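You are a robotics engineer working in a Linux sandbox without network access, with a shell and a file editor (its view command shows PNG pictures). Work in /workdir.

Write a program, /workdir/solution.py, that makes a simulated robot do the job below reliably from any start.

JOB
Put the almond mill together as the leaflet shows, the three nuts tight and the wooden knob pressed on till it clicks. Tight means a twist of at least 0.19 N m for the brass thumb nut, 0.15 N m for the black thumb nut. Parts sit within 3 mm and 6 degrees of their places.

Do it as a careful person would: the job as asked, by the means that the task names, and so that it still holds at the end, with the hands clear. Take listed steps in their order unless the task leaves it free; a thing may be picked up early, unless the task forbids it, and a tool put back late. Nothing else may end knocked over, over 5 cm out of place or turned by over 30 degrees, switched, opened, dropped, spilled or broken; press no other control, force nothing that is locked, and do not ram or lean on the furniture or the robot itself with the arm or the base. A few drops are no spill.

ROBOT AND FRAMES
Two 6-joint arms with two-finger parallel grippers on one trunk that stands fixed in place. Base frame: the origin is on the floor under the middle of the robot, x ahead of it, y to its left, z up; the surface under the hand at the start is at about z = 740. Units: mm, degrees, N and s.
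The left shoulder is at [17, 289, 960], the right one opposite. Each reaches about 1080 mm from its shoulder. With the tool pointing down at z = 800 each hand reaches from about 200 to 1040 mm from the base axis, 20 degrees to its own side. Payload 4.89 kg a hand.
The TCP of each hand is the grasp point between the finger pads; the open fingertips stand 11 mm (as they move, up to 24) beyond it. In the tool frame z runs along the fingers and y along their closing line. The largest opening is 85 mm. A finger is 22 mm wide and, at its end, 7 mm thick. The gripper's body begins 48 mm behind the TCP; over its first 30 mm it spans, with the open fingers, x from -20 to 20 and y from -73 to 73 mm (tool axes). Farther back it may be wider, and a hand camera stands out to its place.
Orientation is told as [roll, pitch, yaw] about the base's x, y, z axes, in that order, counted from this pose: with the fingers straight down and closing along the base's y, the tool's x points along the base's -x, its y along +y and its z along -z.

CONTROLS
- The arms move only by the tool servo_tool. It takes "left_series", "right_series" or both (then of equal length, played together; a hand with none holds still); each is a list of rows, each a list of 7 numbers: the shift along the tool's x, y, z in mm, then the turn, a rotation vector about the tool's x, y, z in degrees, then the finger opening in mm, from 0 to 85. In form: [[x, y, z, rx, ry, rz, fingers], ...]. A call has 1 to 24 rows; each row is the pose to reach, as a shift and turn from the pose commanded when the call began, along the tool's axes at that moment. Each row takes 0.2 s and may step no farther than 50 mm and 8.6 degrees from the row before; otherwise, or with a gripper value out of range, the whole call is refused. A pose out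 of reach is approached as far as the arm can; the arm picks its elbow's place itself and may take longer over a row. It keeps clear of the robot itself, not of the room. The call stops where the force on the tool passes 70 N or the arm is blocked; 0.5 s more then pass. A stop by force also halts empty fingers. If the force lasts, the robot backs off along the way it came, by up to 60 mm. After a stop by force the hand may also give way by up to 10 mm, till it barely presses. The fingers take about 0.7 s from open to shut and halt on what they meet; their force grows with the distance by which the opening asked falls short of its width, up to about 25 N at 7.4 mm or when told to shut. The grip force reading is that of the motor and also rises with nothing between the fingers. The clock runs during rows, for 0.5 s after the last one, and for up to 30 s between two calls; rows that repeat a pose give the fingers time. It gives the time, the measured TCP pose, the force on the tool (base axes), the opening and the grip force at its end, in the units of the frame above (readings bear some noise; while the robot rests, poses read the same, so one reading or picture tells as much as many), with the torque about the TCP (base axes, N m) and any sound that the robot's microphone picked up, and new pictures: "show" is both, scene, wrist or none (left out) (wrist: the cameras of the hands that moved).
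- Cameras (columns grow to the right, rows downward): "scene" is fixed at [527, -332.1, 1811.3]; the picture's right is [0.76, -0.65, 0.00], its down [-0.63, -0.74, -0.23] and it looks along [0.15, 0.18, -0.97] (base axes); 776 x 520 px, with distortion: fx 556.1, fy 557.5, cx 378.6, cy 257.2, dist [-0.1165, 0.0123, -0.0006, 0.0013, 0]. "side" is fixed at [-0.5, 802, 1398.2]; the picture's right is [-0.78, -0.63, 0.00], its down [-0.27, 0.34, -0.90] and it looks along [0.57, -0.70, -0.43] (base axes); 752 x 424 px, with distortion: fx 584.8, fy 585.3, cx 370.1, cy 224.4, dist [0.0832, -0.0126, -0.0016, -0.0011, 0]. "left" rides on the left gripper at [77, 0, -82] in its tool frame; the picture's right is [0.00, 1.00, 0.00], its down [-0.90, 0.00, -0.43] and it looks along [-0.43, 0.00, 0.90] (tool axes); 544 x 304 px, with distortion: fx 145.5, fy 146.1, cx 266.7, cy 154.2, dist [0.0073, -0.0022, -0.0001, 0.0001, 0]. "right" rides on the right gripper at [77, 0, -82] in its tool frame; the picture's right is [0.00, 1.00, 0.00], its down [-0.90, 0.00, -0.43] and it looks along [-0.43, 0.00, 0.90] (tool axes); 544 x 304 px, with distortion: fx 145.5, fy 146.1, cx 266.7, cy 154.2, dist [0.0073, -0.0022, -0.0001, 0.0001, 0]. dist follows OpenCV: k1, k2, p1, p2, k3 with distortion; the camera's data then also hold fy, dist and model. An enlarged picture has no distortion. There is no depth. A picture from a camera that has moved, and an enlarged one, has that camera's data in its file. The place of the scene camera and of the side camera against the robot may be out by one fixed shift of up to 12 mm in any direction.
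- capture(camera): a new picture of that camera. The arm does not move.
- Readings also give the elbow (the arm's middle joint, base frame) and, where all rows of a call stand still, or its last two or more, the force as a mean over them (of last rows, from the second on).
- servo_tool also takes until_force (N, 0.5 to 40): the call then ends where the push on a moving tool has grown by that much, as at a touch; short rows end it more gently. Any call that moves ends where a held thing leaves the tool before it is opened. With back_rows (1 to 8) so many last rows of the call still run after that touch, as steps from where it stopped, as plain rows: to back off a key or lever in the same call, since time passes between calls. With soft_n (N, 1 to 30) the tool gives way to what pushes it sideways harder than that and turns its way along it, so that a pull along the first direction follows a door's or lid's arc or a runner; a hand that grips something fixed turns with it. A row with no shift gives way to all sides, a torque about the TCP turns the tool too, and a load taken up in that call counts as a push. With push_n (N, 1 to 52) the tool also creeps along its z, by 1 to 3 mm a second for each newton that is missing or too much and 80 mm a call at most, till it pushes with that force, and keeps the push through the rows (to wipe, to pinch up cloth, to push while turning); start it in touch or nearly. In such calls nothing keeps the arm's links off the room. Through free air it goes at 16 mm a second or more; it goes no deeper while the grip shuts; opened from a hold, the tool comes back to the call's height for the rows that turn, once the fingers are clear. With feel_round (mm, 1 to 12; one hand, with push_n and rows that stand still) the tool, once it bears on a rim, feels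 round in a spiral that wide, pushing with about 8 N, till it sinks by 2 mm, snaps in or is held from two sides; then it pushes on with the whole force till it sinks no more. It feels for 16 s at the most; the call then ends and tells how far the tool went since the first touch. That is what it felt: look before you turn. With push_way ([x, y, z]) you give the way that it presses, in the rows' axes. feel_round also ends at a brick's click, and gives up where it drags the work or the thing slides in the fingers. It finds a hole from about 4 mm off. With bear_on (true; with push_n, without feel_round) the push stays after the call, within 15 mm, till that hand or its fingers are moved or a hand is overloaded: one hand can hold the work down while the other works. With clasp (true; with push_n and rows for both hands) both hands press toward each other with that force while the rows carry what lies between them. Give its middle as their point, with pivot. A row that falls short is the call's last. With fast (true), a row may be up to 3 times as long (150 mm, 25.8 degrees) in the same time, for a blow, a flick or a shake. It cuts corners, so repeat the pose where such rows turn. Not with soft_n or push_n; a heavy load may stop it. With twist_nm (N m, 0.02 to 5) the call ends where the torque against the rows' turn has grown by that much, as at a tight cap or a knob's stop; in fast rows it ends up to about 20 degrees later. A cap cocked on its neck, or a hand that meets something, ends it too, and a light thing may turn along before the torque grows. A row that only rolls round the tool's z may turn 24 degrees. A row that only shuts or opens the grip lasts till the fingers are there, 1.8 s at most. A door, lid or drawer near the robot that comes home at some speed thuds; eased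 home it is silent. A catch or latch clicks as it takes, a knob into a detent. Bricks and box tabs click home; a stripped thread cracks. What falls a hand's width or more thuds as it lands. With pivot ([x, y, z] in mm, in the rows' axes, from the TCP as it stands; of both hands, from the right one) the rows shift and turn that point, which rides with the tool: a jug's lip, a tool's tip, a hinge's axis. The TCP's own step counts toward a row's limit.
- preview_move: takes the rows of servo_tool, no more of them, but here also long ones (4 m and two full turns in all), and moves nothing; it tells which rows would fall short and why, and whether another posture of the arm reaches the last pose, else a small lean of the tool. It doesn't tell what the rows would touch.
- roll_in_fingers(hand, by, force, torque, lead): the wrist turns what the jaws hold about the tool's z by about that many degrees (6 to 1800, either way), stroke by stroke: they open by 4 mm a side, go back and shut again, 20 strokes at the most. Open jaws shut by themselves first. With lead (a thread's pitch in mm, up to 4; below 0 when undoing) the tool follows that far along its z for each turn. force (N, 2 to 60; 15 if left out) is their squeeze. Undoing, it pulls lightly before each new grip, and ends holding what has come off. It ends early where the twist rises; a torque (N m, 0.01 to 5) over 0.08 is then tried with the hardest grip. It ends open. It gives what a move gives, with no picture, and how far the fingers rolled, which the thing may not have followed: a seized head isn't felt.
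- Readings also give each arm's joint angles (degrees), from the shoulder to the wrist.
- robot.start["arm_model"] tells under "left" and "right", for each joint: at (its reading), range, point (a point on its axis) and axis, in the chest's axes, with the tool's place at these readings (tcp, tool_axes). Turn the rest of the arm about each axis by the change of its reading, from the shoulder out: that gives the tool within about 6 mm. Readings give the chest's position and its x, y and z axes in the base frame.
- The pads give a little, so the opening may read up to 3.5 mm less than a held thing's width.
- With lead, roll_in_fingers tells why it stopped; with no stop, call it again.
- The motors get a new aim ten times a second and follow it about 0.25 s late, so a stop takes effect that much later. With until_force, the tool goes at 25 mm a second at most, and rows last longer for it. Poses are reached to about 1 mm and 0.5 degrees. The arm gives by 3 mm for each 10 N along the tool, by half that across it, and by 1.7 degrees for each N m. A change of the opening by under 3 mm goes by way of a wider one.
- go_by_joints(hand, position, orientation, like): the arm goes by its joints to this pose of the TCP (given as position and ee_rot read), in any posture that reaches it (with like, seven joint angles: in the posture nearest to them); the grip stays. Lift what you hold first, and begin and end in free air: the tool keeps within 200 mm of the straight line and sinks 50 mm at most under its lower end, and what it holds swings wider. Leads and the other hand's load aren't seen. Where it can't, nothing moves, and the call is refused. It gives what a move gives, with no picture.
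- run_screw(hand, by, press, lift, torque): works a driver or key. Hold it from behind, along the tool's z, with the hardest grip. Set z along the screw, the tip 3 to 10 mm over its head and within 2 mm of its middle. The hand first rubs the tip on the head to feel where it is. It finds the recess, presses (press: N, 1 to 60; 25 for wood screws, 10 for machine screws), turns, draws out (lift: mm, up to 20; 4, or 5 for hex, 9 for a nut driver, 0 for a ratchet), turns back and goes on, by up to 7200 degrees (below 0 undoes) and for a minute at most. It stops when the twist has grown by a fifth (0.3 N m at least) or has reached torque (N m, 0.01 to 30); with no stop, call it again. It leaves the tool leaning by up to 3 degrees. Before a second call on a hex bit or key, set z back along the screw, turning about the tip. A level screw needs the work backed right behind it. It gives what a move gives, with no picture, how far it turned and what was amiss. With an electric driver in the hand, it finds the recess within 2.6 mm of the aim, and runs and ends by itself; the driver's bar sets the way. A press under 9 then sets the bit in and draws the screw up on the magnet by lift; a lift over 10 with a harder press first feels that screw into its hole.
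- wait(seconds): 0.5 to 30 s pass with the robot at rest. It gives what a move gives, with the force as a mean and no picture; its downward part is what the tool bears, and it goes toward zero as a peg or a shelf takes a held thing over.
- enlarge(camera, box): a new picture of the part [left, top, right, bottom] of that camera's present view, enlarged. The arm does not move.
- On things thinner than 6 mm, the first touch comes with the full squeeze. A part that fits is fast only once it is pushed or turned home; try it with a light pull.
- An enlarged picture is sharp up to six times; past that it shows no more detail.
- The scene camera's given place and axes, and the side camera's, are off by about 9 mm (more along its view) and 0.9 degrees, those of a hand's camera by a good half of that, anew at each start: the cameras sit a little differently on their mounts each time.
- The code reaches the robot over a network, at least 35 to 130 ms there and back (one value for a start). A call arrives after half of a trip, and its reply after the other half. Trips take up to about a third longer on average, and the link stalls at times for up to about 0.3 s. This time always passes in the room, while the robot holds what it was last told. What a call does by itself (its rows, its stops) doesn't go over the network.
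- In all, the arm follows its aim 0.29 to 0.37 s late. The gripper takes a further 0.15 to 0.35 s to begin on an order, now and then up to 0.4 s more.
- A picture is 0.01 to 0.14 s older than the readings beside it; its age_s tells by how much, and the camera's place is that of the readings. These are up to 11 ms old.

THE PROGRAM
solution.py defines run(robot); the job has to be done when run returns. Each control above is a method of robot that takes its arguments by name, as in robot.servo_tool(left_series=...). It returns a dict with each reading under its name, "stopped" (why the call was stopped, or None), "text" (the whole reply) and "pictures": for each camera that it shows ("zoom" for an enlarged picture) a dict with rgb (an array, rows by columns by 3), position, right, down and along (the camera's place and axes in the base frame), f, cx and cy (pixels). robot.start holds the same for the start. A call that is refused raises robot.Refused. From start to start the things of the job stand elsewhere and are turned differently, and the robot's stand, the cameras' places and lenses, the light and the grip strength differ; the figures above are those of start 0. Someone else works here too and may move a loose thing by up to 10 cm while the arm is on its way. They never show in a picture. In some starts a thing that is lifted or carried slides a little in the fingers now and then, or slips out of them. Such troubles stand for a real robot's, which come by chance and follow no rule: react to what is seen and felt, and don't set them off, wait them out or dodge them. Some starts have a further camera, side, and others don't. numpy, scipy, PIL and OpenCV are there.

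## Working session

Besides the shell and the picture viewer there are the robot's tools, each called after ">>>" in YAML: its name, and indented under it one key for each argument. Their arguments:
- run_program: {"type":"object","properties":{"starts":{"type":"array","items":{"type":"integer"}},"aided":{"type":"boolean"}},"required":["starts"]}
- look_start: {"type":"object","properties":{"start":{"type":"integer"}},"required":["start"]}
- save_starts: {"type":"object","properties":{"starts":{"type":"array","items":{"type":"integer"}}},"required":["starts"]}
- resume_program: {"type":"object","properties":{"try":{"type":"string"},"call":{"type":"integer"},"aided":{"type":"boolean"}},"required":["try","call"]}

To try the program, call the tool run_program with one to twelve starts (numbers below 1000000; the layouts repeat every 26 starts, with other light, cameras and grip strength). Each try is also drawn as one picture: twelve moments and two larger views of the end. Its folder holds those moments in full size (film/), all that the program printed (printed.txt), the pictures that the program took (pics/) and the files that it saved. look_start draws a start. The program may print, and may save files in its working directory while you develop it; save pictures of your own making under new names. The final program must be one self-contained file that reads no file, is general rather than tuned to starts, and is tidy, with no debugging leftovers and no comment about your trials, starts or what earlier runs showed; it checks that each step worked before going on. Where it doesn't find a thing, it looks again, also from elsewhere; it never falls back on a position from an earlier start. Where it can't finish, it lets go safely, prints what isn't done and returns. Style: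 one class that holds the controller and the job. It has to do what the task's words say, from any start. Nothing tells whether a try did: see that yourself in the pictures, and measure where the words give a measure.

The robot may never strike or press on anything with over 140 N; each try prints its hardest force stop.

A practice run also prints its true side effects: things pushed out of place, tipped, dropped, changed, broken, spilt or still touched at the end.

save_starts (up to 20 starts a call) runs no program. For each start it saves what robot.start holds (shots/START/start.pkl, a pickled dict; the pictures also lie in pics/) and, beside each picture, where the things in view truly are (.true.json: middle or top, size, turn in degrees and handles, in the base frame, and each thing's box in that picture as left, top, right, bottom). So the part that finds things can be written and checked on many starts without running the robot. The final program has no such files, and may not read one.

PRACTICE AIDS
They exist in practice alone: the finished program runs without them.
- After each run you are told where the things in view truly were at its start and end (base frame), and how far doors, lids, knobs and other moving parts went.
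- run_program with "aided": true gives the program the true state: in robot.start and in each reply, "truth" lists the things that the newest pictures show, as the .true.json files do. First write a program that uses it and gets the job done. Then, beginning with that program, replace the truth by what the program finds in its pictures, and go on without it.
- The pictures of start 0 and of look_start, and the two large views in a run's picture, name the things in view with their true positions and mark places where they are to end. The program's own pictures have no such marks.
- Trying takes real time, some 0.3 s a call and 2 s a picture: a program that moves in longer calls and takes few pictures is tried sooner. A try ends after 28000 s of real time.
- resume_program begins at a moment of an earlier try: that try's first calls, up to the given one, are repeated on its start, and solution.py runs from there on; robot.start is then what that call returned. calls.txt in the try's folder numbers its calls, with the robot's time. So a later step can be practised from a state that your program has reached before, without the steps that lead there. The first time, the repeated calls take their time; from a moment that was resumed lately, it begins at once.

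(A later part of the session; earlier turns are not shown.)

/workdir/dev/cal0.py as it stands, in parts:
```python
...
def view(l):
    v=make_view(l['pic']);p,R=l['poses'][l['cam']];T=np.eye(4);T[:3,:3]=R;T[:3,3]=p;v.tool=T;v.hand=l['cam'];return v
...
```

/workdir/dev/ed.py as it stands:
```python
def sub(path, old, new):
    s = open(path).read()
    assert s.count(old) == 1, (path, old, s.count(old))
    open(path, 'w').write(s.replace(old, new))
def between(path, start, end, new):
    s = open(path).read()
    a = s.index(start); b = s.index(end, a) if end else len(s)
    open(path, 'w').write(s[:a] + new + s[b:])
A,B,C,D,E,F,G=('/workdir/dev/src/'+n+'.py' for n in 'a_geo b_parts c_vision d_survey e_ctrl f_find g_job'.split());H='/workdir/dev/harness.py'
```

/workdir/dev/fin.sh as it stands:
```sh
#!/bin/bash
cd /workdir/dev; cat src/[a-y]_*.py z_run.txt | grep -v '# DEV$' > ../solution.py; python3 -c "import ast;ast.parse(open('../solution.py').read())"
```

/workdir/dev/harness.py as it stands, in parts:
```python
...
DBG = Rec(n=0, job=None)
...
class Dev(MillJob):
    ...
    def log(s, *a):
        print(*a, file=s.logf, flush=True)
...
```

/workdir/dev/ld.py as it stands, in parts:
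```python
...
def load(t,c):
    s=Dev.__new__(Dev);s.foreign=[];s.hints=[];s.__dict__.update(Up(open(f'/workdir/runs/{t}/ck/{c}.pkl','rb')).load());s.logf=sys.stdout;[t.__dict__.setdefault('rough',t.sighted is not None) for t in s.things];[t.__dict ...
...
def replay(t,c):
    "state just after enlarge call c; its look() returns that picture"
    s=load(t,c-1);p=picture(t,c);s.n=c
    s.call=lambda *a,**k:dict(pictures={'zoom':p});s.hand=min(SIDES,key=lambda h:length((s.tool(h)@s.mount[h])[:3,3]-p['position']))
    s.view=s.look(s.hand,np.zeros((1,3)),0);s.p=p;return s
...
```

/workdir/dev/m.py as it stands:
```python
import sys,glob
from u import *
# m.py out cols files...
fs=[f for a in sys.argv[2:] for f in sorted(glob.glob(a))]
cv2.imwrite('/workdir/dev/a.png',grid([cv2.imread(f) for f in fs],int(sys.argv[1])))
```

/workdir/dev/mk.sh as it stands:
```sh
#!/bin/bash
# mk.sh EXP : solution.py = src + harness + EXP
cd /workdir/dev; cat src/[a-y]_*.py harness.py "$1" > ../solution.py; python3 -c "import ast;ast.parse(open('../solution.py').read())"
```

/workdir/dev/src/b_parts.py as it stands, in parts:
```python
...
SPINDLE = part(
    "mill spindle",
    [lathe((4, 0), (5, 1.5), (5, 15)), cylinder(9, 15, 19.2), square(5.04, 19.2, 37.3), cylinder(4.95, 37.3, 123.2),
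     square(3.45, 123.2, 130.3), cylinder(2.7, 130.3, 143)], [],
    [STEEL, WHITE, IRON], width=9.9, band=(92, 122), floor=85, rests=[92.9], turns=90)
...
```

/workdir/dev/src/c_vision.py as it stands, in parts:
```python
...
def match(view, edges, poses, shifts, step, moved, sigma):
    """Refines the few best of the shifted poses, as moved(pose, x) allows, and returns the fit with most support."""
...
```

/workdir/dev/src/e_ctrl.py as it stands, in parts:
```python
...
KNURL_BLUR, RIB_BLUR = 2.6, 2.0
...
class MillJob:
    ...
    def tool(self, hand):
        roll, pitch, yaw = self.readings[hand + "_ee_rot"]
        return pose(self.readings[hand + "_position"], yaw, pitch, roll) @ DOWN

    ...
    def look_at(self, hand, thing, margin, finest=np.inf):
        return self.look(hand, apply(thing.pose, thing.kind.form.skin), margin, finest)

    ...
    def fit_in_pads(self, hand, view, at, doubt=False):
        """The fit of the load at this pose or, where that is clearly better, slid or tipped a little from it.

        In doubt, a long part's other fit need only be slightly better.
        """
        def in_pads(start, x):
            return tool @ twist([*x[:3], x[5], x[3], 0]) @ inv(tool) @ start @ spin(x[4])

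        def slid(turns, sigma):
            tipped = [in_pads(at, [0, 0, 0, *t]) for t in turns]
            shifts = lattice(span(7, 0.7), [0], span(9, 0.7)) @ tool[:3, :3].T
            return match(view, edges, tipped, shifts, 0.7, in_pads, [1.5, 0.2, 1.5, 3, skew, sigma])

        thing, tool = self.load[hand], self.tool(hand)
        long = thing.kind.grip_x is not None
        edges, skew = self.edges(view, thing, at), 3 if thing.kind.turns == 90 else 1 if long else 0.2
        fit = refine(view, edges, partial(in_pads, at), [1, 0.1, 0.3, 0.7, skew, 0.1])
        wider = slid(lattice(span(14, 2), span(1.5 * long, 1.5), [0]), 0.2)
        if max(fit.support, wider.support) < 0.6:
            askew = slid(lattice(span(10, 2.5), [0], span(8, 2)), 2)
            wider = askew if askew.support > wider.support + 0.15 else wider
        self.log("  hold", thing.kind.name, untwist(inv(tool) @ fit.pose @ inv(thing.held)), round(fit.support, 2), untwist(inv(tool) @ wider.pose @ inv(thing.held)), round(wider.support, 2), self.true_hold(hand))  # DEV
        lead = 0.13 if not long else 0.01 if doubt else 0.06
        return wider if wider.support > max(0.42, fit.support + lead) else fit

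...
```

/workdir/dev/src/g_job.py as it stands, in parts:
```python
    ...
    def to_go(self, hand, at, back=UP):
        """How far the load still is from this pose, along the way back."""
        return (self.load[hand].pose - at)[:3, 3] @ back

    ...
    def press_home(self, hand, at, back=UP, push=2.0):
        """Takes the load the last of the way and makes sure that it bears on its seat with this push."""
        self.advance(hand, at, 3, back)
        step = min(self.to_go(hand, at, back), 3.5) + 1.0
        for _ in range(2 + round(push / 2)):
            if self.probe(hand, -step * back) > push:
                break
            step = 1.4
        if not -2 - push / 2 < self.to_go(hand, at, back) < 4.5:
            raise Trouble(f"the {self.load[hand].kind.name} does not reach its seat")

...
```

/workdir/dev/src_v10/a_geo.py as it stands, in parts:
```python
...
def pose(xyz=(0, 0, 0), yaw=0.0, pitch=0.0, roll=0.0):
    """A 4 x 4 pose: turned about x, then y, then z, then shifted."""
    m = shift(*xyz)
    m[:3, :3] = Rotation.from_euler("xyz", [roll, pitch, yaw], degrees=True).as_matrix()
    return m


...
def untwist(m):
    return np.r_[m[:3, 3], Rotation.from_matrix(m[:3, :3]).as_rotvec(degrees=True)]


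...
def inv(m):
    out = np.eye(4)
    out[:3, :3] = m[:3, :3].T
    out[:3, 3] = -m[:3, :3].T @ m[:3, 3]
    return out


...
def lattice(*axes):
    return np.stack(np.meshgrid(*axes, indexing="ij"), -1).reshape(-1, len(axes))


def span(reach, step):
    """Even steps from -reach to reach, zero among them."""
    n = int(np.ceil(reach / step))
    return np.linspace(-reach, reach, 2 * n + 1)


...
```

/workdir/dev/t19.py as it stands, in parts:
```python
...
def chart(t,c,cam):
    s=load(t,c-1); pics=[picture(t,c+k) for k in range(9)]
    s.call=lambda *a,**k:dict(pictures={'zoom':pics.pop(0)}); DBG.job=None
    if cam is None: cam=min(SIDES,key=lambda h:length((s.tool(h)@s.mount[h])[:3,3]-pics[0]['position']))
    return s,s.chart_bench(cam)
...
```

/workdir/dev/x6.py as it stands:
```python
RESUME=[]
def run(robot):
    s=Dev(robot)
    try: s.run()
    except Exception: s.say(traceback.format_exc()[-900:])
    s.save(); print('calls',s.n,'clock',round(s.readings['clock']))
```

```bash
cd /workdir/runs; sed -n '200,236p;360,420p' 039_start217/log.txt | cut -c1-230 | grep -v "^  fit" | head -75
```

```text
107 t256 <lambda>/stack/lower_onto/bring/fetch/take/close_on   L [630.6, 78.7, 917.7] [0.1, -0.1, 93.7] F[0.4, -0.2, 0.0] T[0.01, -0.01, 0.03] w22.4  
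108 t259 <lambda>/stack/lower_onto/bring/fetch/take/close_on/touch  {'until_force': 8} L [629.5, 77.3, 862.2] [0.1, -0.1, 93.7] F[0.0, -0.6, 0.1] T[-0.01, -0.04, 0.01] w22.4  
109 t260 mbda>/stack/lower_onto/bring/fetch/take/close_on/set_fingers   L [629.5, 77.4, 862.2] [0.0, -0.1, 93.7] F[1.2, -0.5, -0.1] T[0.01, 0.01, -0.01] w9.8  
110 t262 <lambda>/stack/lower_onto/bring/fetch/take/lift   L [628.1, 78.1, 896.7] [0.1, -0.1, 93.7] F[0.9, -0.9, -1.2] T[0.0, 0.01, 0.01] w9.8  
111 t262 mbda>/stack/lower_onto/bring/fetch/take/lift/check_hold/look enlarge    
  hold mill spindle [ 0.21 -0.05  0.01  0.03  0.1  -0.45] 0.65 [-4.02 -0.19  3.55  0.19  1.78 -1.11] 0.78 
  slid mill spindle 111 [-4.02 -0.19  3.55  0.19  1.78 -1.11] 0.78
112 t265 <lambda>/stack/lower_onto/bring/hold_over/travel   L [706.6, -79.0, 951.1] [0.1, -1.9, 65.8] F[-0.6, -0.5, -0.5] T[-0.02, 0.02, -0.01] w9.8  
113 t265 <lambda>/stack/lower_onto/bring/hold_over/find_mill/look enlarge    
114 t265 <lambda>/stack/lower_onto/bring/hold_over/check_hold/look enlarge    
  hold mill spindle [ 0.05 -0.03  0.    0.   -0.01 -0.37] 0.8 [ 4.19  0.08 -3.96  0.04 -1.53  0.09] 0.83 
115 t268 <lambda>/stack/lower_onto/bring/hold_over/tare wait {'seconds': 0.5}   
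116 t269 <lambda>/stack/lower_onto   L [705.9, -78.2, 932.0] [0.0, -1.9, 65.3] F[0.1, -1.0, -1.6] T[-0.01, 0.02, 0.02] w9.8  
117 t270 <lambda>/stack/lower_onto/feel_past/aim   L [705.5, -79.6, 929.4] [0.1, -1.9, 65.3] F[-0.1, -0.9, 0.0] T[0.02, -0.01, 0.02] w9.8  
118 t271 <lambda>/stack/lower_onto/feel_past/aim   L [705.2, -78.5, 928.0] [0.0, -1.9, 65.3] F[0.3, -0.2, -1.5] T[0.02, -0.05, 0.0] w9.8  
119 t272 <lambda>/stack/lower_onto/feel_past/probe   L [704.6, -78.8, 923.0] [0.1, -1.9, 65.3] F[0.1, 0.2, 0.2] T[-0.01, -0.03, -0.03] w9.8  
120 t274 <lambda>/stack/lower_onto/feel_past/probe   L [704.4, -78.5, 922.3] [0.1, -1.9, 65.3] F[-0.7, -0.6, 3.0] T[0.01, -0.03, 0.02] w9.8  
  caught mill spindle 120 14 [0. 0. 0. 0. 0. 0.] 11.6 [-1.5 -1.2  5.1] 
121 t275 <lambda>/stack/lower_onto/feel_past   L [704.7, -78.8, 928.0] [0.1, -1.9, 65.3] F[0.6, 0.2, -1.3] T[0.01, -0.01, 0.02] w9.8  
122 t275 <lambda>/stack/lower_onto/feel_past/check_hold/look enlarge    
  hold mill spindle [ 0.03 -0.01 -0.01 -0.03 -0.01 -0.21] 0.8 [-4.07 -0.01  2.76 -0.05  1.76 -0.39] 0.84 
123 t276 <lambda>/stack/lower_onto/feel_past/aim   L [704.3, -79.8, 930.2] [0.4, -1.5, 64.7] F[-0.3, -0.1, -1.2] T[0.0, -0.02, 0.03] w9.8  
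  hold mill spindle [-0.01 -0.01 -0.01  0.01 -0.01 -0.04] 0.8 [ 5.45  0.03 -5.21  0.04 -1.9   0.23] 0.81 
212 t374 <lambda>/stack/lower_onto/feel_past/aim   L [704.6, -79.6, 931.3] [0.3, -1.6, 64.7] F[-0.6, -0.4, -1.2] T[0.02, -0.02, 0.01] w9.8  
213 t375 <lambda>/stack/lower_onto/feel_past/aim   L [706.4, -79.3, 927.4] [0.3, -1.6, 64.7] F[-0.2, 0.5, -0.7] T[-0.02, 0.02, -0.03] w9.8  
214 t376 <lambda>/stack/lower_onto/feel_past/aim   L [706.2, -79.4, 928.7] [0.3, -1.6, 64.7] F[0.5, -1.4, -1.1] T[0.01, 0.01, 0.06] w9.8  
215 t377 <lambda>/stack/lower_onto/feel_past/aim   L [705.3, -79.9, 927.4] [0.3, -1.6, 64.7] F[-0.3, -0.2, -1.4] T[0.01, 0.0, 0.01] w9.8  
216 t378 <lambda>/stack/lower_onto/feel_past/aim   L [706.0, -79.6, 928.7] [0.3, -1.6, 64.7] F[-0.3, 0.4, -1.1] T[-0.03, 0.0, 0.01] w9.8  
217 t379 <lambda>/stack/lower_onto/feel_past/probe   L [706.5, -79.4, 922.6] [0.3, -1.6, 64.7] F[1.0, -0.3, -0.5] T[0.0, -0.01, 0.03] w9.8  
218 t381 <lambda>/stack/lower_onto/feel_past/probe   L [706.6, -79.5, 922.3] [0.3, -1.6, 64.7] F[0.1, 0.1, 3.1] T[-0.01, 0.05, -0.03] w9.8  
  caught mill spindle 218 14 [-0.38 -0.82  0.    0.    0.    0.  ] 11.7 [-0.7 -0.5  5.2] 
219 t382 <lambda>/stack/lower_onto/feel_past   L [706.2, -78.9, 927.1] [0.3, -1.6, 64.8] F[0.6, 0.2, -0.7] T[-0.04, -0.01, -0.03] w9.8  
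220 t382 <lambda>/stack/lower_onto/feel_past/check_hold/look enlarge    
  hold mill spindle [ 0.05 -0.02 -0.01 -0.01  0.04 -0.19] 0.79 [-4.69 -0.01  4.28 -0.02  1.88 -0.26] 0.82 
221 t383 <lambda>/stack/lower_onto/feel_past/aim   L [705.7, -77.7, 930.3] [0.0, -2.0, 64.8] F[-0.1, 0.4, -0.5] T[0.01, 0.02, 0.0] w9.8  
222 t384 <lambda>/stack/lower_onto/feel_past/aim   L [704.8, -78.1, 927.3] [0.0, -2.0, 64.8] F[0.6, -0.6, -0.6] T[-0.02, 0.03, 0.02] w9.8  
223 t385 <lambda>/stack/lower_onto/feel_past/aim   L [705.1, -79.1, 928.8] [0.0, -2.0, 64.8] F[-0.8, -0.6, 0.2] T[-0.03, 0.01, -0.01] w9.8  
224 t386 <lambda>/stack/lower_onto/feel_past/aim   L [706.0, -77.7, 927.5] [0.0, -2.0, 64.8] F[1.0, 0.2, -1.9] T[0.02, 0.03, -0.02] w9.8  
225 t387 <lambda>/stack/lower_onto/feel_past/aim   L [704.8, -78.3, 928.9] [0.0, -2.0, 64.8] F[-0.2, -0.9, -1.3] T[-0.02, -0.01, -0.02] w9.8  
226 t389 <lambda>/stack/lower_onto/feel_past/probe   L [705.9, -77.8, 922.5] [0.0, -2.0, 64.8] F[-0.4, -0.5, -1.1] T[-0.04, 0.03, -0.01] w9.8  
227 t390 <lambda>/stack/lower_onto/feel_past/probe   L [705.2, -78.2, 920.2] [-0.1, -2.0, 64.8] F[0.2, 0.0, -0.5] T[0.01, -0.02, -0.01] w9.8  
228 t391 <lambda>/stack/lower_onto/press_home/advance/touch  {'until_force': 6} L [706.1, -77.8, 914.4] [-0.1, -2.0, 64.8] F[-1.1, 0.6, -0.5] T[0.03, -0.02, -0.01] w9.8  
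229 t393 <lambda>/stack/lower_onto/press_home/probe   L [704.9, -78.1, 909.5] [0.0, -2.1, 64.8] F[0.5, 0.9, -1.4] T[0.11, -0.05, 0.04] w9.8  
230 t394 <lambda>/stack/lower_onto/press_home/probe   L [705.5, -79.0, 908.1] [0.0, -2.2, 64.8] F[0.6, 0.8, -0.6] T[0.1, -0.03, -0.01] w9.8  
231 t396 <lambda>/stack/lower_onto/press_home/probe   L [705.5, -78.6, 907.4] [0.0, -2.1, 64.8] F[-0.1, 0.8, -0.3] T[0.11, 0.01, -0.02] w9.8  
  at 231 <lambda>/stack/lower_onto/press_home
232 t398 withdraw/back_out/touch  {'until_force': 10} L [706.5, -78.6, 951.4] [0.0, -2.0, 64.8] F[-0.2, 0.3, -0.7] T[0.02, -0.01, -0.03] w9.8  
233 t404 withdraw/put_back/put_down/travel   L [453.4, 190.0, 826.6] [-7.4, 72.8, 52.3] F[0.7, -0.4, -0.1] T[0.02, 0.01, -0.04] w9.8  
234 t404 withdraw/put_back/put_down/check_hold/look enlarge    
  hold mill spindle [-0.4  -0.07 -0.04 -0.05 -0.14 -0.68] 0.8 [ 2.95 -0.11 -1.97 -0.09 -1.76 -0.9 ] 0.81 
235 t406 withdraw/put_back/put_down/touch  {'until_force': 6} L [452.9, 189.5, 790.8] [-8.8, 73.0, 51.0] F[-0.2, 0.4, 0.0] T[0.02, -0.02, 0.02] w9.8  
236 t408 withdraw/put_back/put_down/touch  {'until_force': 4} L [451.6, 189.8, 779.8] [-7.9, 73.5, 51.4] F[0.2, 0.4, -0.8] T[0.02, 0.02, -0.02] w9.8  
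237 t409 withdraw/put_back/put_down/let_go/set_fingers   L [451.6, 189.8, 779.7] [-9.1, 73.5, 50.2] F[0.3, 0.8, 0.0] T[-0.04, 0.0, -0.01] w16.9  
238 t410 withdraw/put_back/put_down/let_go   L [450.4, 190.5, 830.7] [-9.0, 73.4, 50.3] F[0.1, -1.0, 0.8] T[0.0, -0.02, 0.01] w16.9  
239 t415 withdraw/park/travel   L [271.0, 289.7, 1058.2] [-0.1, 0.0, 0.1] F[0.6, 0.5, -0.1] T[-0.02, 0.02, 0.0] w16.9  
240 t415 survey/chart_bench enlarge    
241 t415 survey/chart_bench enlarge    
242 t415 survey/chart_bench enlarge    
243 t415 survey/chart_bench enlarge    
244 t415 survey/chart_bench enlarge    
245 t415 survey/chart_bench enlarge    
246 t415 survey/chart_bench enlarge    
247 t415 survey/chart_bench enlarge    
248 t415 survey/chart_bench enlarge    
survey [] []
249 t442 <lambda>/stack/lower_onto/bring/fetch/take/travel   L [448.4, 184.3, 817.9] [0.3, 17.7, 60.3] F[0.0, 0.3, 0.4] T[0.01, 0.01, 0.03] w21.5  
250 t442 <lambda>/stack/lower_onto/bring/fetch/take/find_loose/look enlarge    
251 t455 <lambda>/stack/lower_onto/bring/fetch/take/close_on   L [449.4, 184.7, 791.8] [-0.3, 18.0, 59.7] F[-0.2, 0.6, 0.5] T[-0.01, -0.03, -0.03] w21.5  
252 t457 <lambda>/stack/lower_onto/bring/fetch/take/close_on/touch  {'until_force': 8} L [448.7, 184.9, 768.9] [0.1, 17.7, 59.3] F[-0.6, -0.2, 0.1] T[0.01, 0.04, 0.02] w21.5  
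253 t458 mbda>/stack/lower_onto/bring/fetch/take/close_on/set_fingers   L [448.5, 184.8, 768.7] [0.1, 17.8, 59.3] F[-0.3, -0.4, 0.2] T[-0.01, 0.02, -0.01] w10.3  
254 t460 <lambda>/stack/lower_onto/bring/fetch/take/lift   L [448.0, 184.7, 803.5] [0.2, 17.7, 59.3] F[0.6, -0.4, -1.5] T[0.01, -0.04, 0.04] w10.3  
255 t460 mbda>/stack/lower_onto/bring/fetch/take/lift/check_hold/look enlarge    
```

```bash
cd /workdir/runs/039_start217/fit; ls | grep -E '^(10[5-9]|111|114|122|212|22[0-9]|23[0-9])_' | tr '\n' ' '; cd /workdir/dev; python3 m.py 3 ../runs/039_start217/fit/111_1.jpg ../runs/039_start217/fit/111_2.jpg ../runs/039_start217/fit/114_1.jpg ../runs/039_start217/fit/114_2.jpg ../runs/039_start217/fit/122_1.jpg ../runs/039_start217/fit/132_1.jpg
```

```text
106_1.jpg 106_10.jpg 106_11.jpg 106_12.jpg 106_13.jpg 106_14.jpg 106_15.jpg 106_16.jpg 106_17.jpg 106_18.jpg 106_19.jpg 106_2.jpg 106_3.jpg 106_4.jpg 106_5.jpg 106_6.jpg 106_7.jpg 106_8.jpg 106_9.jpg 111_1.jpg 111_2.jpg 114_1.jpg 114_2.jpg 122_1.jpg 122_2.jpg 220_1.jpg 220_2.jpg 234_1.jpg 234_2.jpg 
```

View /workdir/dev/a.png

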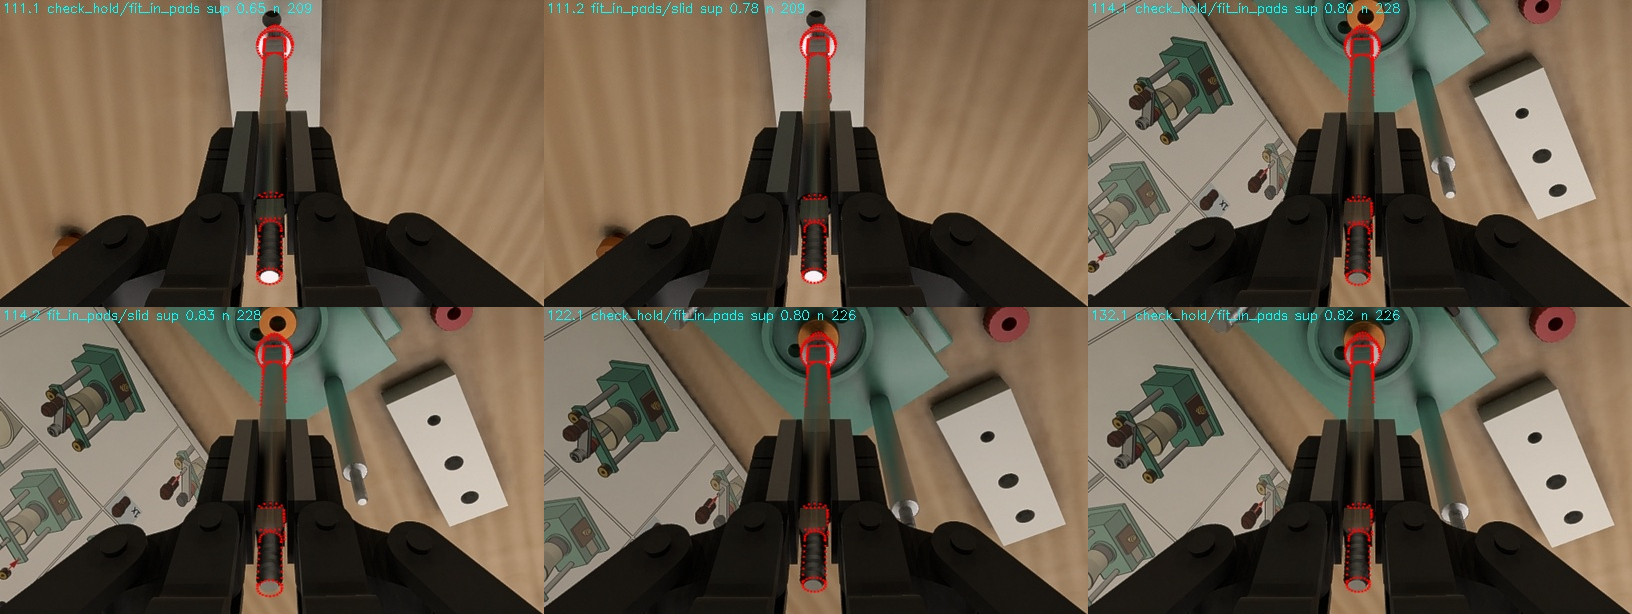

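```bash
cd /workdir/dev; cat sr.py ld.py | head -60; grep -n "^def search" -A45 src/c_vision.py; grep -n "slid mill spindle" ../runs/*/log.txt | cut -c1-150
```

```text
"sr.py TRY FIRSTCALL: replays a survey offline (FIRSTCALL = its first enlarge call); overlay -> a.png"
exec(open('/workdir/dev/ld.py').read())
def resurvey(t,c,show=True):
    s=load(t,c-1); pics=[picture(t,c+k) for k in range(9)]; truth=load(t,c+8).readings.get('truth') or []
    s.call=lambda *a,**k:dict(pictures={'zoom':pics.pop(0)}); s.park=lambda h:None; s.locate_mill=lambda at:print('body',None if at is None else at[:3,3]); s.say=print
    keep={}; cb=s.chart_bench
    def chart_bench(cam):
        keep['c']=cb(cam); keep['m']=keep['c'].marks.copy(); return keep['c']
    s.chart_bench=chart_bench; DBG.job=None
    t0=time.time(); s.survey(); ch=keep['c']; print('time',round(time.time()-t0,1))
    im=ch.rgb[...,::-1].astype(np.uint8).copy()
    im[ch.marks>0]=im[ch.marks>0]//2+np.array([127,0,127],np.uint8)
    print('hints',[(h.kind.name,apply(h.pose,h.kind.form.middle),h.pose[:3,2]) for h in s.hints]); s.things+=[s.sight(h) for h in s.hints]
    for th in s.things:
        if th.sighted is None: continue
        mid=apply(th.pose,th.kind.form.middle); near=[x for x in truth if x['name']==th.kind.name]
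        d=min([length(mid[:2]-x['centre'][:2]) for x in near],default=-1)
        if d>14 or d<0 or th.pose[2,2]<.9: print('  ',th.kind.name,mid.round(),'off',round(d,1),'z.z',th.pose[2,2].round(2),[(x['centre'],x['tilt']) for x in near])
        cv2.polylines(im,[np.int32(outline(ch,apply(th.sighted,th.kind.form.skin)))],True,(0,255,0))
    for th in s.strangers: cv2.polylines(im,[np.int32(outline(ch,apply(th.sighted,th.kind.form.skin*[1,1,0])))],True,(0,0,255))
    if show: cv2.imwrite('/workdir/dev/a.png',im[200:1250,:1600])
    return s,ch
if __name__=='__main__': resurvey(sys.argv[1],int(sys.argv[2]))
"load a checkpoint offline: s=load(try,call)"
import os,sys
exec(open('/workdir/solution.py').read())
def load(t,c):
    s=Dev.__new__(Dev);s.foreign=[];s.hints=[];s.__dict__.update(Up(open(f'/workdir/runs/{t}/ck/{c}.pkl','rb')).load());s.logf=sys.stdout;[t.__dict__.setdefault('rough',t.sighted is not None) for t in s.things];[t.__dict__.setdefault('tried',[]) for t in s.things];return s
def picture(t,c):
    calls=[int(l.split()[0]) for l in open(f'/workdir/runs/{t}/calls.txt') if 'enlarge' in l and l.split()[0].isdigit()]
    fs=sorted(glob.glob(f'/workdir/runs/{t}/pics/*_zoom.png'),key=lambda f:int(os.path.basename(f).split('_')[0]))
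    f=fs[calls.index(c)-len(calls)];p=json.load(open(f[:-4]+'.json'));p['rgb']=cv2.imread(f)[...,::-1];return p
def replay(t,c):
    "state just after enlarge call c; its look() returns that picture"
    s=load(t,c-1);p=picture(t,c);s.n=c
    s.call=lambda *a,**k:dict(pictures={'zoom':p});s.hand=min(SIDES,key=lambda h:length((s.tool(h)@s.mount[h])[:3,3]-p['position']))
    s.view=s.look(s.hand,np.zeros((1,3)),0);s.p=p;return s
def tpose(s,kind,near=None):
    c=[truth_pose(t) for t in load(s.t,s.n).readings['truth'] if t['name']==kind.name];return c
89:def search(view, edges, poses, shifts, step):
90-    """The best of the shifted poses, with its score."""
91-    score = scores(view, edges, poses, shifts, step)
92-    row, column = divmod(score.argmax(), len(shifts))
93-    return shift(*shifts[column]) @ poses[row], score.max()
94-
95-
96-def nearest_edges(view, pixels, along, reach):
97-    """For each sample, the offset along its normal of the likeliest edge within reach pixels, and its weight."""
98-    offsets = span(reach + 2, 0.5)
99-    line = pixels[:, None] + offsets[:, None] * (along[:, ::-1] * [-1, 1])[:, None]
100-    tone = sum(sample(view.tone, line + k * along[:, None]) for k in (-1.5, 0, 1.5)) / 3
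101-    c = length(tone[:, 4:] - tone[:, :-4])
102-    before, here, after, offsets = c[:, :-2], c[:, 1:-1], c[:, 2:], offsets[3:-3]
103-    peak = (here >= before) & (here > after) & (here > 3.5)
104-    best = np.arange(len(c)), (peak * here / (here + 25) * np.exp(-1.4 * (offsets / reach) ** 2)).argmax(1)
105-    fine = 0.25 * (before - after)[best] / np.minimum((before - 2 * here + after)[best], -1e-6)
106-    return offsets[best[1]] + np.clip(fine, -0.5, 0.5), (peak * here / (here + 12))[best]
107-
108-
109-def refine(view, edges, placed, sigma, reaches=(3, 2.5, 2, 2)):
110-    """Fits x, known to be zero within sigma, so that the edges at the pose placed(x) meet the picture's."""
111-    sigma = np.maximum(np.array(sigma, float), 1e-3)
112-    x = np.zeros(len(sigma))
113-    if len(edges.points) < 10:
114-        return Rec(x=x, pose=placed(x), support=0.0, count=0)
115-    for reach in reaches:
116-        pixels, along = edge_pixels(view, edges, placed(x))
117-        offset, weight = nearest_edges(view, pixels, along, reach)
118-        moved = edge_pixels(view, edges, np.array([placed(x + 0.01 * d) for d in np.eye(len(x))]))[0] - pixels
119-        slopes = (moved * along[:, ::-1] * [-1, 1]).sum(-1).T / 0.01
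120-        step = np.zeros(len(x))
121-        for _ in range(8):
122-            w = 0.25 * weight / (1 + ((offset - slopes @ step) / (0.3 * reach)) ** 2) ** 2
123-            step = np.linalg.solve(slopes.T @ (w[:, None] * slopes) + np.diag(sigma ** -2),
124-                                   slopes.T @ (w * offset) - x / sigma ** 2)
125-        x = x + step
126-    met = (weight > 0.3) & (abs(offset - slopes @ step) < 1.3)
127-    return Rec(x=x, pose=placed(x), support=met.mean(), count=len(met))
128-
129-
130-def match(view, edges, poses, shifts, step, moved, sigma):
131-    """Refines the few best of the shifted poses, as moved(pose, x) allows, and returns the fit with most support."""
132-    marks = np.vstack([edges.points[::len(edges.points) // 12 + 1], np.zeros(3)])
133-    starts = []
134-    for best in np.argsort(-scores(view, edges, poses, shifts, step), axis=None)[:300]:
../runs/031_start94/log.txt:70:  slid mill spindle 174 [ 2.11  0.06 -7.64  0.07 -6.61  0.01] 0.36 0.52
../runs/033_start1/log.txt:549:  slid mill spindle 329 [ 2.45  0.22  2.74  0.37 -6.46  0.15] 0.67 0.96
../runs/033_start1/log.txt:735:  slid mill spindle 450 [ 0.36  0.06  3.05  0.17 -5.65  0.05] 0.65 0.84
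../runs/033_start4/log.txt:353:  slid mill spindle 213 [ 6.56  0.11  7.78 -0.05  2.04  0.35] 0.36 0.58
../runs/036_start51/log.txt:326:  slid mill spindle 171 [ -6.38   0.02   8.99   0.04 -12.35   0.02] 0.6
../runs/036_start51/log.txt:356:  slid mill spindle 190 [ 2.81 -0.04  5.01  0.1  -4.22  0.02] 0.77
../runs/036_start51/log.txt:378:  slid mill spindle 202 [-0.33 -0.05 -2.01 -0.03  2.62 -0.02] 0.77
../runs/038_start51/log.txt:26:  slid mill spindle 190 [ 0.53 -0.02  8.44  0.11 -1.13  0.02] 0.81
../runs/038_start51/log.txt:47:  slid mill spindle 201 [ 2.04  0.02 -5.78  0.05 -0.22  0.01] 0.76
../runs/039_start217/log.txt:215:  slid mill spindle 111 [-4.02 -0.19  3.55  0.19  1.78 -1.11] 0.78
```

```bash
cd /workdir/dev; python3 - <<'E'
from ed import *
sub(E, """        def slid(turns, sigma):
            tipped = [in_pads(at, [0, 0, 0, *t]) for t in turns]
            shifts = lattice(span(7, 0.7), [0], span(9, 0.7)) @ tool[:3, :3].T
""", """        def slid(turns, sigma, across=7.0, along=9.0):
            tipped = [in_pads(at, [0, 0, 0, *t]) for t in turns]
            shifts = lattice(span(across, 0.7), [0], span(along, 0.7)) @ tool[:3, :3].T
""")
sub(E, """        wider = slid(lattice(span(14, 2), span(1.5 * long, 1.5), [0]), 0.2)
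""", """        if thing.kind is SPINDLE:
            # Its slide along the line of sight hardly shows, so a slight slide is tried before a long one.
            slight = slid(lattice(span(2, 0.5), [0], [0]), 0.2, 1.4, 1.4)
            fit = slight if slight.support > fit.support + 0.06 else fit
        wider = slid(lattice(span(14, 2), span(1.5 * long, 1.5), [0]), 0.2)
""")
sub(G, """        step = min(self.to_go(hand, at, back), 3.5) + 1.0
        for _ in range(2 + round(push / 2)):
""", """        step = min(self.to_go(hand, at, back), 3.5) + 1.0
        beyond = 2 + round(push / 2) + 4 * (self.load[hand].kind is SPINDLE)
        for _ in range(beyond):
""")
sub(G, """        if not -2 - push / 2 < self.to_go(hand, at, back) < 4.5:""", """        if not -beyond < self.to_go(hand, at, back) < 4.5:""")
E
./mk.sh x6.py; cat > t23.py <<'E'
exec(open('/workdir/dev/ld.py').read())
import re
cases=[('039_start217',111),('036_start51',171),('036_start51',190),('033_start1',329),('033_start1',450)]
for t in sorted(glob.glob('/workdir/runs/039_*')):
    last=None
    for l in open(t+'/log.txt'):
        m=re.match(r'(\d+) t',l)
        if m: last=int(m[1])
        if l.startswith('  hold mill spindle'):
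            cases.append((os.path.basename(t),last)); break
for t,c in cases:
    try:
        s=replay(t,c); s.log=lambda *a:None; DBG.job=None; th=s.load[s.hand]
        f=s.fit_in_pads(s.hand,s.look_at(s.hand,th,10,KNURL_BLUR),th.pose)
        print(t,c,untwist(inv(s.tool(s.hand))@f.pose@inv(th.held)),round(f.support,2))
    except Exception as e: print(t,c,repr(e))
E
OMP_NUM_THREADS=1 timeout 120 python3 t23.py
```

```text
039_start217 111 [-0.49 -0.19 -0.    0.19  0.5  -0.77] 0.81
036_start51 171 [ -4.29  -0.09   8.95  -0.11 -14.36  -0.06] 0.71
036_start51 190 [ 1.07  0.18  1.12  0.48 -2.04  0.14] 0.7
033_start1 329 [ 2.45  0.22  2.74  0.37 -6.46  0.15] 0.96
033_start1 450 [ 0.36  0.06  3.05  0.17 -5.65  0.05] 0.84
039_start214 114 [ 1.36  0.05 -0.67 -0.05 -0.68  0.53] 0.86
039_start216 159 [ 0.3   0.03  0.03 -0.04 -0.06  0.58] 0.79
039_start217 111 [-0.49 -0.19 -0.    0.19  0.5  -0.77] 0.81
039_start218 135 [ 0.09  0.04 -0.   -0.05  0.16  0.23] 0.83
039_start219 146 [ 0.1  -0.02 -0.02 -0.07  0.12 -0.29] 0.82
039_start220 106 [-0.01 -0.01  0.01  0.03  0.01  0.04] 0.75
039_start221 114 [ 1.36  0.01 -0.63  0.07 -0.71 -0.31] 0.78
039_start222 111 [ 0.22 -0.05  0.03  0.05  0.05  0.25] 0.83
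```

```bash
cd /workdir/dev; cp ../runs/039_start222/film.png f.png; OMP_NUM_THREADS=1 timeout 100 python3 sr.py 039_start222 $(grep -m1 -A40 "^  at 354" ../runs/039_start222/log.txt | grep -m1 "survey/chart_bench" | cut -d' ' -f1) 2>&1 | tail; grep -h "torque asked\|twist_nm': 0.2\|twist_nm': 0.17\|heard" ../runs/039_start21[469]/log.txt | cut -c1-330 | head -14
```

```text
survey [] []
body [ 730.47 -158.3   740.2 ]
time 4.8
hints []
   parts block [802.  72. 750.] off -1 z.z 1.0 []
   bronze bush [855. -50. 749.] off -1 z.z 1.0 []
   mill crank [520. -75. 752.] off -1 z.z 1.0 []
   black thumb nut [771. 212. 750.] off -1 z.z 1.0 []
   red collar [ 807. -535.  746.] off -1 z.z 1.0 []
   wooden knob [ 675. -424.  760.] off -1 z.z 1.0 []
296 t564 <lambda>/fit_brass_nut/tighten/pull_up roll_in_fingers {'by': 200, 'torque': 0.27, 'lead': 1.0} R [766.5, -98.0, 922.3] [0.1, -0.1, -98.7] F[-0.3, 0.4, 0.0] T[0.01, 0.02, -0.03] w38.3 the twist at the wrist rose to the torque asked for fingers rolled: 9.0 | strokes: 2 | stopped: the twist at the wrist rose to the torque
370 t710 <lambda>/fit_brass_nut/tighten/pull_up roll_in_fingers {'by': 200, 'torque': 0.27, 'lead': 1.0} L [754.0, 25.3, 920.5] [0.0, 0.2, -128.7] F[0.9, -0.6, 0.4] T[-0.02, 0.0, 0.03] w38.6 the twist at the wrist rose to the torque asked for fingers rolled: 8.0 | strokes: 2 | stopped: the twist at the wrist rose to the torque a
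529 t959 fit_black_nut/tighten/pull_up roll_in_fingers {'by': 200, 'torque': 0.22999999999999998, 'lead': 1.0} R [760.7, -36.8, 953.0] [0.1, 0.4, 13.2] F[0.5, 0.6, -0.5] T[-0.01, 0.0, 0.0] w38.5 the twist at the wrist rose to the torque asked for fingers rolled: 51.0 | strokes: 3 | stopped: the twist at the wrist rose to the tor
568 t1014 fit_knob/probe   R [724.8, -105.4, 965.7] [-0.1, 0.1, 16.8] F[-0.8, -0.2, 4.2] T[0.13, 0.02, 0.03] w28.5  heard: snap
382 t692 <lambda>/fit_brass_nut/tighten/pull_up roll_in_fingers {'by': 200, 'torque': 0.27, 'lead': 1.0} R [707.6, -147.3, 921.6] [-0.1, 0.1, -112.2] F[0.1, 0.6, 0.4] T[0.01, 0.01, -0.01] w38.7 the twist at the wrist rose to the torque asked for fingers rolled: 27.0 | strokes: 2 | stopped: the twist at the wrist rose to the torq
470 t881 <lambda>/fit_brass_nut/tighten/pull_up/roll  {'twist_nm': 0.215} L [708.6, -23.5, 921.4] [0.0, 0.0, 120.0] F[0.1, 0.5, 0.6] T[0.04, -0.03, -0.13] w25.1 stopped in row 7 (left hand): the torque grew by the amount asked; the commanded pose is now the measured one stopped in row 7 (left hand): the torque grew by the amount
624 t1142 fit_black_nut/tighten/pull_up roll_in_fingers {'by': 200, 'torque': 0.22999999999999998, 'lead': 1.0} R [708.6, -85.5, 953.0] [0.2, -0.1, 61.7] F[0.4, 0.1, -0.6] T[0.0, 0.03, 0.02] w38.0 the twist at the wrist rose to the torque asked for fingers rolled: 69.0 | strokes: 3 | stopped: the twist at the wrist rose to the t
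675 t1214 fit_knob/probe   L [662.6, -149.7, 963.9] [0.0, 0.1, 9.9] F[0.3, -0.2, 1.9] T[0.1, -0.01, -0.04] w28.8  heard: snap
376 t730 <lambda>/fit_brass_nut/tighten/pull_up roll_in_fingers {'by': 200, 'torque': 0.27, 'lead': 1.0} R [804.7, -181.9, 921.3] [0.1, 0.2, -59.9] F[-0.1, -0.2, 0.7] T[0.02, -0.01, -0.03] w38.4 the twist at the wrist rose to the torque asked for fingers rolled: 28.0 | strokes: 2 | stopped: the twist at the wrist rose to the tor
445 t864 <lambda>/fit_brass_nut/tighten/pull_up roll_in_fingers {'by': 200, 'torque': 0.27, 'lead': 1.0} R [804.4, -58.3, 920.5] [0.1, 0.0, -108.2] F[0.0, 0.1, 0.0] T[0.03, 0.01, -0.01] w38.7 the twist at the wrist rose to the torque asked for fingers rolled: 18.0 | strokes: 2 | stopped: the twist at the wrist rose to the torque
615 t1155 fit_black_nut/tighten/pull_up roll_in_fingers {'by': 200, 'torque': 0.22999999999999998, 'lead': 1.0} R [804.4, -120.7, 951.5] [0.1, 0.5, 8.2] F[-1.0, -0.4, 0.4] T[-0.02, 0.0, 0.03] w38.4 the twist at the wrist rose to the torque asked for fingers rolled: 51.0 | strokes: 3 | stopped: the twist at the wrist rose to the 
657 t1212 fit_knob/probe   R [760.4, -183.4, 964.4] [0.2, -0.1, 10.2] F[0.7, 2.8, 0.0] T[0.18, -0.08, 0.04] w28.4  heard: snap
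```

```bash
cd /workdir/dev; diff -r src_v10 src | grep '^[<>]' | cut -c1-150; ./fin.sh; awk 'length>120' ../solution.py; python3 lint.py; cp -r src src_v11; cp ../solution.py final_v11.py; grep -n "open(\|truth\|DEV\|self.say\|self.log" ../solution.py
```

```text
<         solids += [box(-11, 11, y, y + 7.5, tip - 37.5, tip, side), box(-8, 8, y + 7.5, y + 13, tip - 38, tip - 6, side),
>         solids += [box(-11, 11, y, y + 7.5, tip - 37.5, tip, side),
>                    box(-8, 8, y + 7.5, y + 13, tip - 38, tip - 6, side),
<     return dict(picture, rgb=cv2.resize(np.asarray(picture["rgb"], np.float32), None, fx=k, fy=k, interpolation=cv2.INTER_AREA),
<                 f=k * picture["f"], cx=k * (picture["cx"] + 0.5) - 0.5, cy=k * (picture["cy"] + 0.5) - 0.5)
>     rgb = cv2.resize(np.asarray(picture["rgb"], np.float32), None, fx=k, fy=k, interpolation=cv2.INTER_AREA)
>     cx, cy = (k * (picture[name] + 0.5) - 0.5 for name in ("cx", "cy"))
>     return dict(picture, rgb=rgb, f=k * picture["f"], cx=cx, cy=cy)
<     area = cv2.drawContours(np.zeros(view.marks.shape), [blob - np.rint(chart.centre - view.centre).astype(int)], 0, 1, -1)
>     outline = blob - np.rint(chart.centre - view.centre).astype(int)
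>     area = cv2.drawContours(np.zeros(view.marks.shape), [outline], 0, 1, -1)
<     """The pose at which the leaflet, which stands out over the bench's back, covers no wood and has most wood round it."""
>     """The pose at which the leaflet, standing at the bench's back, covers no wood and has most wood round it."""
<         return s.worth > least and not any(s.kind is kind and length(s.pose[:3, 3] - place) < 6 for kind, place in misses)
>         return s.worth > least and not any(s.kind is kind and length(s.pose[:3, 3] - place) < 6
>                                            for kind, place in misses)
<                 found += [np.min(np.maximum(gap(solid, local), hollow) - radii[near]) - care * thing.margin - slimness(solid)
<                           for solid in form.solids]
>                 found += [np.min(np.maximum(gap(solid, local), hollow) - radii[near])
>                           - care * thing.margin - slimness(solid) for solid in form.solids]
<         """An enlarged view from the hand's camera of these points and margin mm round them, in finest pixels a mm at most."""
>         """The hand camera's enlarged view of these points and margin mm round them, at most finest pixels a mm."""
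<         picture = self.call("enlarge", camera=hand, box=[*(middle - half).tolist(), *(middle + half).tolist()])["pictures"]["zoom"]
>         window = [*(middle - half).tolist(), *(middle + half).tolist()]
>         picture = self.call("enlarge", camera=hand, box=window)["pictures"]["zoom"]
<                 fit = refine(view, self.edges(view, self.body, at), partial(in_space, at), [5, 5, 8, 1, 1, 1], (6, 4, 2.5, 2, 2))
>                 fit = refine(view, self.edges(view, self.body, at), partial(in_space, at), [5, 5, 8, 1, 1, 1],
>                              (6, 4, 2.5, 2, 2))
<         return crowding(self.gaps(hand, stroke, self.open_for(thing, grip), ignore=ignore, care=0.4 if thing.cramped else 1))
>         care = 0.4 if thing.cramped else 1
>         return crowding(self.gaps(hand, stroke, self.open_for(thing, grip), ignore=ignore, care=care))
<             each = [search(view, self.edges(view, thing, at), [turned(kind, at, a) for a in turns], level_shifts(reach, 1.2), 1.2)
>             each = [search(view, self.edges(view, thing, at), [turned(kind, at, a) for a in turns],
>                            level_shifts(reach, 1.2), 1.2)
<         def slid(turns, sigma):
>         def slid(turns, sigma, across=7.0, along=9.0):
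<             shifts = lattice(span(7, 0.7), [0], span(9, 0.7)) @ tool[:3, :3].T
>             shifts = lattice(span(across, 0.7), [0], span(along, 0.7)) @ tool[:3, :3].T
>         if thing.kind is SPINDLE:
>             # Its slide along the line of sight hardly shows, so a slight slide is tried before a long one.
>             slight = slid(lattice(span(2, 0.5), [0], [0]), 0.2, 1.4, 1.4)
>             fit = slight if slight.support > fit.support + 0.06 else fit
<             walls = [fixture([box(0, 500, -2000, 2000, 0, 1500)], wall_pose(chart, heading), 12) for heading in (0, -90)]
>             walls = [fixture([box(0, 500, -2000, 2000, 0, 1500)], wall_pose(chart, heading), 12)
>                      for heading in (0, -90)]
<                 piece = top_of(chart, base, top, thing.pose, covers + [(t.kind.form, t.pose) for t in known if t is not thing])
<                 found += [grounded(piece, s, base, thing.pose) for s in find_parts(piece, wanted, (), self.misses, LEAST_WORTH / 3)]
>                 others = [(t.kind.form, t.pose) for t in known if t is not thing]
>                 piece = top_of(chart, base, top, thing.pose, covers + others)
>                 found += [grounded(piece, s, base, thing.pose)
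>                           for s in find_parts(piece, wanted, (), self.misses, LEAST_WORTH / 3)]
<         """A hand, and a pose clear of everything, from which its camera looks down on the target from one of the heights."""
>         """A hand and a clear pose, at one of the heights, from which its camera looks down on the target."""
>         top = points[:, 2].max() - self.table_height()
<             hand, tool = self.vantage(points.mean(0), points[:, 2].max() - self.table_height() + np.array([90, 140, 200]))
>             hand, tool = self.vantage(points.mean(0), top + np.array([90, 140, 200]))
<                 self.strangers = [t for t in self.strangers if gap(t.kind.form.solids[0], apply(inv(t.pose), middle)) > 10]
>                 self.strangers = [t for t in self.strangers
>                                   if gap(t.kind.form.solids[0], apply(inv(t.pose), middle)) > 10]
<         return np.min([gap(solid, apply(inv(thing.pose), points)) for thing in [*self.room, *self.strangers, *self.things]
<                        if not among(thing, ignore) for solid in thing.kind.form.solids], axis=0)
>         things = [t for t in [*self.room, *self.strangers, *self.things] if not among(t, ignore)]
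>         return np.min([gap(solid, apply(inv(t.pose), points)) for t in things for solid in t.kind.form.solids], axis=0)
<         room = np.min([self.room_at(spots, [thing]), self.from_edge(spots) - 30, *reserved], axis=0) - thing.kind.form.radius
>         room = np.min([self.room_at(spots, [thing]), self.from_edge(spots) - 30, *reserved], axis=0)
>         room -= thing.kind.form.radius
<         return any(self.pick_cost(hand, there, grip.at, [thing]) < np.inf
<                    for grip, hand in product(self.grips(there), SIDES) if grip.at[2, 2] < -np.cos(np.radians(MOST_TILT)))
>         grips = [grip.at for grip in self.grips(there) if grip.at[2, 2] < -np.cos(np.radians(MOST_TILT))]
>         return any(self.pick_cost(hand, there, grip, [thing]) < np.inf for grip, hand in product(grips, SIDES))
>             stroke = [shift(*k * way) @ tool for k in np.linspace(0, 1, 5)]
<                     + crowding(self.gaps(hand, [shift(*k * way) @ tool for k in span(0.5, 0.25) + 0.5], 0, ignore=[thing], care=0.4))
>                     + crowding(self.gaps(hand, stroke, 0, ignore=[thing], care=0.4))
<             return pointing([*(middle + back * unit(way))[:2], points[:, 2].min() + 2.5 + finger_tip(0)], bearing(way) + turn)
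>             height = points[:, 2].min() + 2.5 + finger_tip(0)
>             return pointing([*(middle + back * unit(way))[:2], height], bearing(way) + turn)
<         ways = [spin(along + a)[:3, 0] * d for a in range(0, 360, 90 if thing.kind.leanings else 45) for d in (60, 110, 170)]
<         hand, way, turn = cheapest(product(SIDES, ways, range(0, 360, 90)), cost, f"no way to move the {thing.kind.name}")
>         angles = range(0, 360, 90 if thing.kind.leanings else 45)
>         ways = [spin(along + a)[:3, 0] * d for a in angles for d in (60, 110, 170)]
>         choices = product(SIDES, ways, range(0, 360, 90))
>         hand, way, turn = cheapest(choices, cost, f"no way to move the {thing.kind.name}")
<         ring = [np.cos(a) * across + np.sin(a) * np.cross(back, across) for a in np.radians([0, 180, 60, 240, 120, 300])]
>         ring = [np.cos(a) * across + np.sin(a) * np.cross(back, across)
>                 for a in np.radians([0, 180, 60, 240, 120, 300])]
<         for _ in range(2 + round(push / 2)):
>         beyond = 2 + round(push / 2) + 4 * (self.load[hand].kind is SPINDLE)
>         for _ in range(beyond):
<         if not -2 - push / 2 < self.to_go(hand, at, back) < 4.5:
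>         if not -beyond < self.to_go(hand, at, back) < 4.5:
<             turning = self.lowering_cost(nut, 40)
<             hand = cheapest(SIDES, lambda h: turning(h, self.nut_grip(nut, 0), shift()) - SIDES[h] * nut.pose[1, 3] / 1000,
>             turning, grip = self.lowering_cost(nut, 40), self.nut_grip(nut, 0)
>             hand = cheapest(SIDES, lambda h: turning(h, grip, shift()) - SIDES[h] * nut.pose[1, 3] / 1000,
<             return own + crowding(self.gaps(turner, sweep, 38, ignore=self.mill(), beside=stroke[0])) + 3 * (1 + grip[2, 2])
>             turning = crowding(self.gaps(turner, sweep, 38, ignore=self.mill(), beside=stroke[0]))
>             return own + turning + 3 * (1 + grip[2, 2])
<         fit = match(view, self.edges(view, crank, at), [at @ pose(pitch=a, yaw=b) for a, b in lattice(span(2, 1), span(1, 1))],
<                     lattice(span(1.8, 0.6), span(1.8, 0.6), span(0.6, 0.6)), 0.6, in_space, [1, 1, 0.5, 1, 2, 2])
>         tipped = [at @ pose(pitch=a, yaw=b) for a, b in lattice(span(2, 1), span(1, 1))]
>         shifts = lattice(span(1.8, 0.6), span(1.8, 0.6), span(0.6, 0.6))
>         fit = match(view, self.edges(view, crank, at), tipped, shifts, 0.6, in_space, [1, 1, 0.5, 1, 2, 2])
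unused top []
unused methods ['__init__']
undefined self set() unused attrs set()
undefined x in top
```

```bash
cd /workdir/dev; python3 - <<'E'
from ed import *
sub(D, """    outline = blob - np.rint(chart.centre - view.centre).astype(int)
    area = cv2.drawContours(np.zeros(view.marks.shape), [outline], 0, 1, -1)
""", """    contour = blob - np.rint(chart.centre - view.centre).astype(int)
    area = cv2.drawContours(np.zeros(view.marks.shape), [contour], 0, 1, -1)
""")
E
./fin.sh; python3 lint.py; rm -rf src_v11; cp -r src src_v11; cp ../solution.py final_v11.py; tail -5 ../solution.py
```

```text
unused top []
unused methods ['__init__']
undefined self set() unused attrs set()
undefined x in top
        print("Not done: " + ", ".join(undone) if undone else "The mill is put together.")


def run(robot):
    MillJob(robot).run()
```

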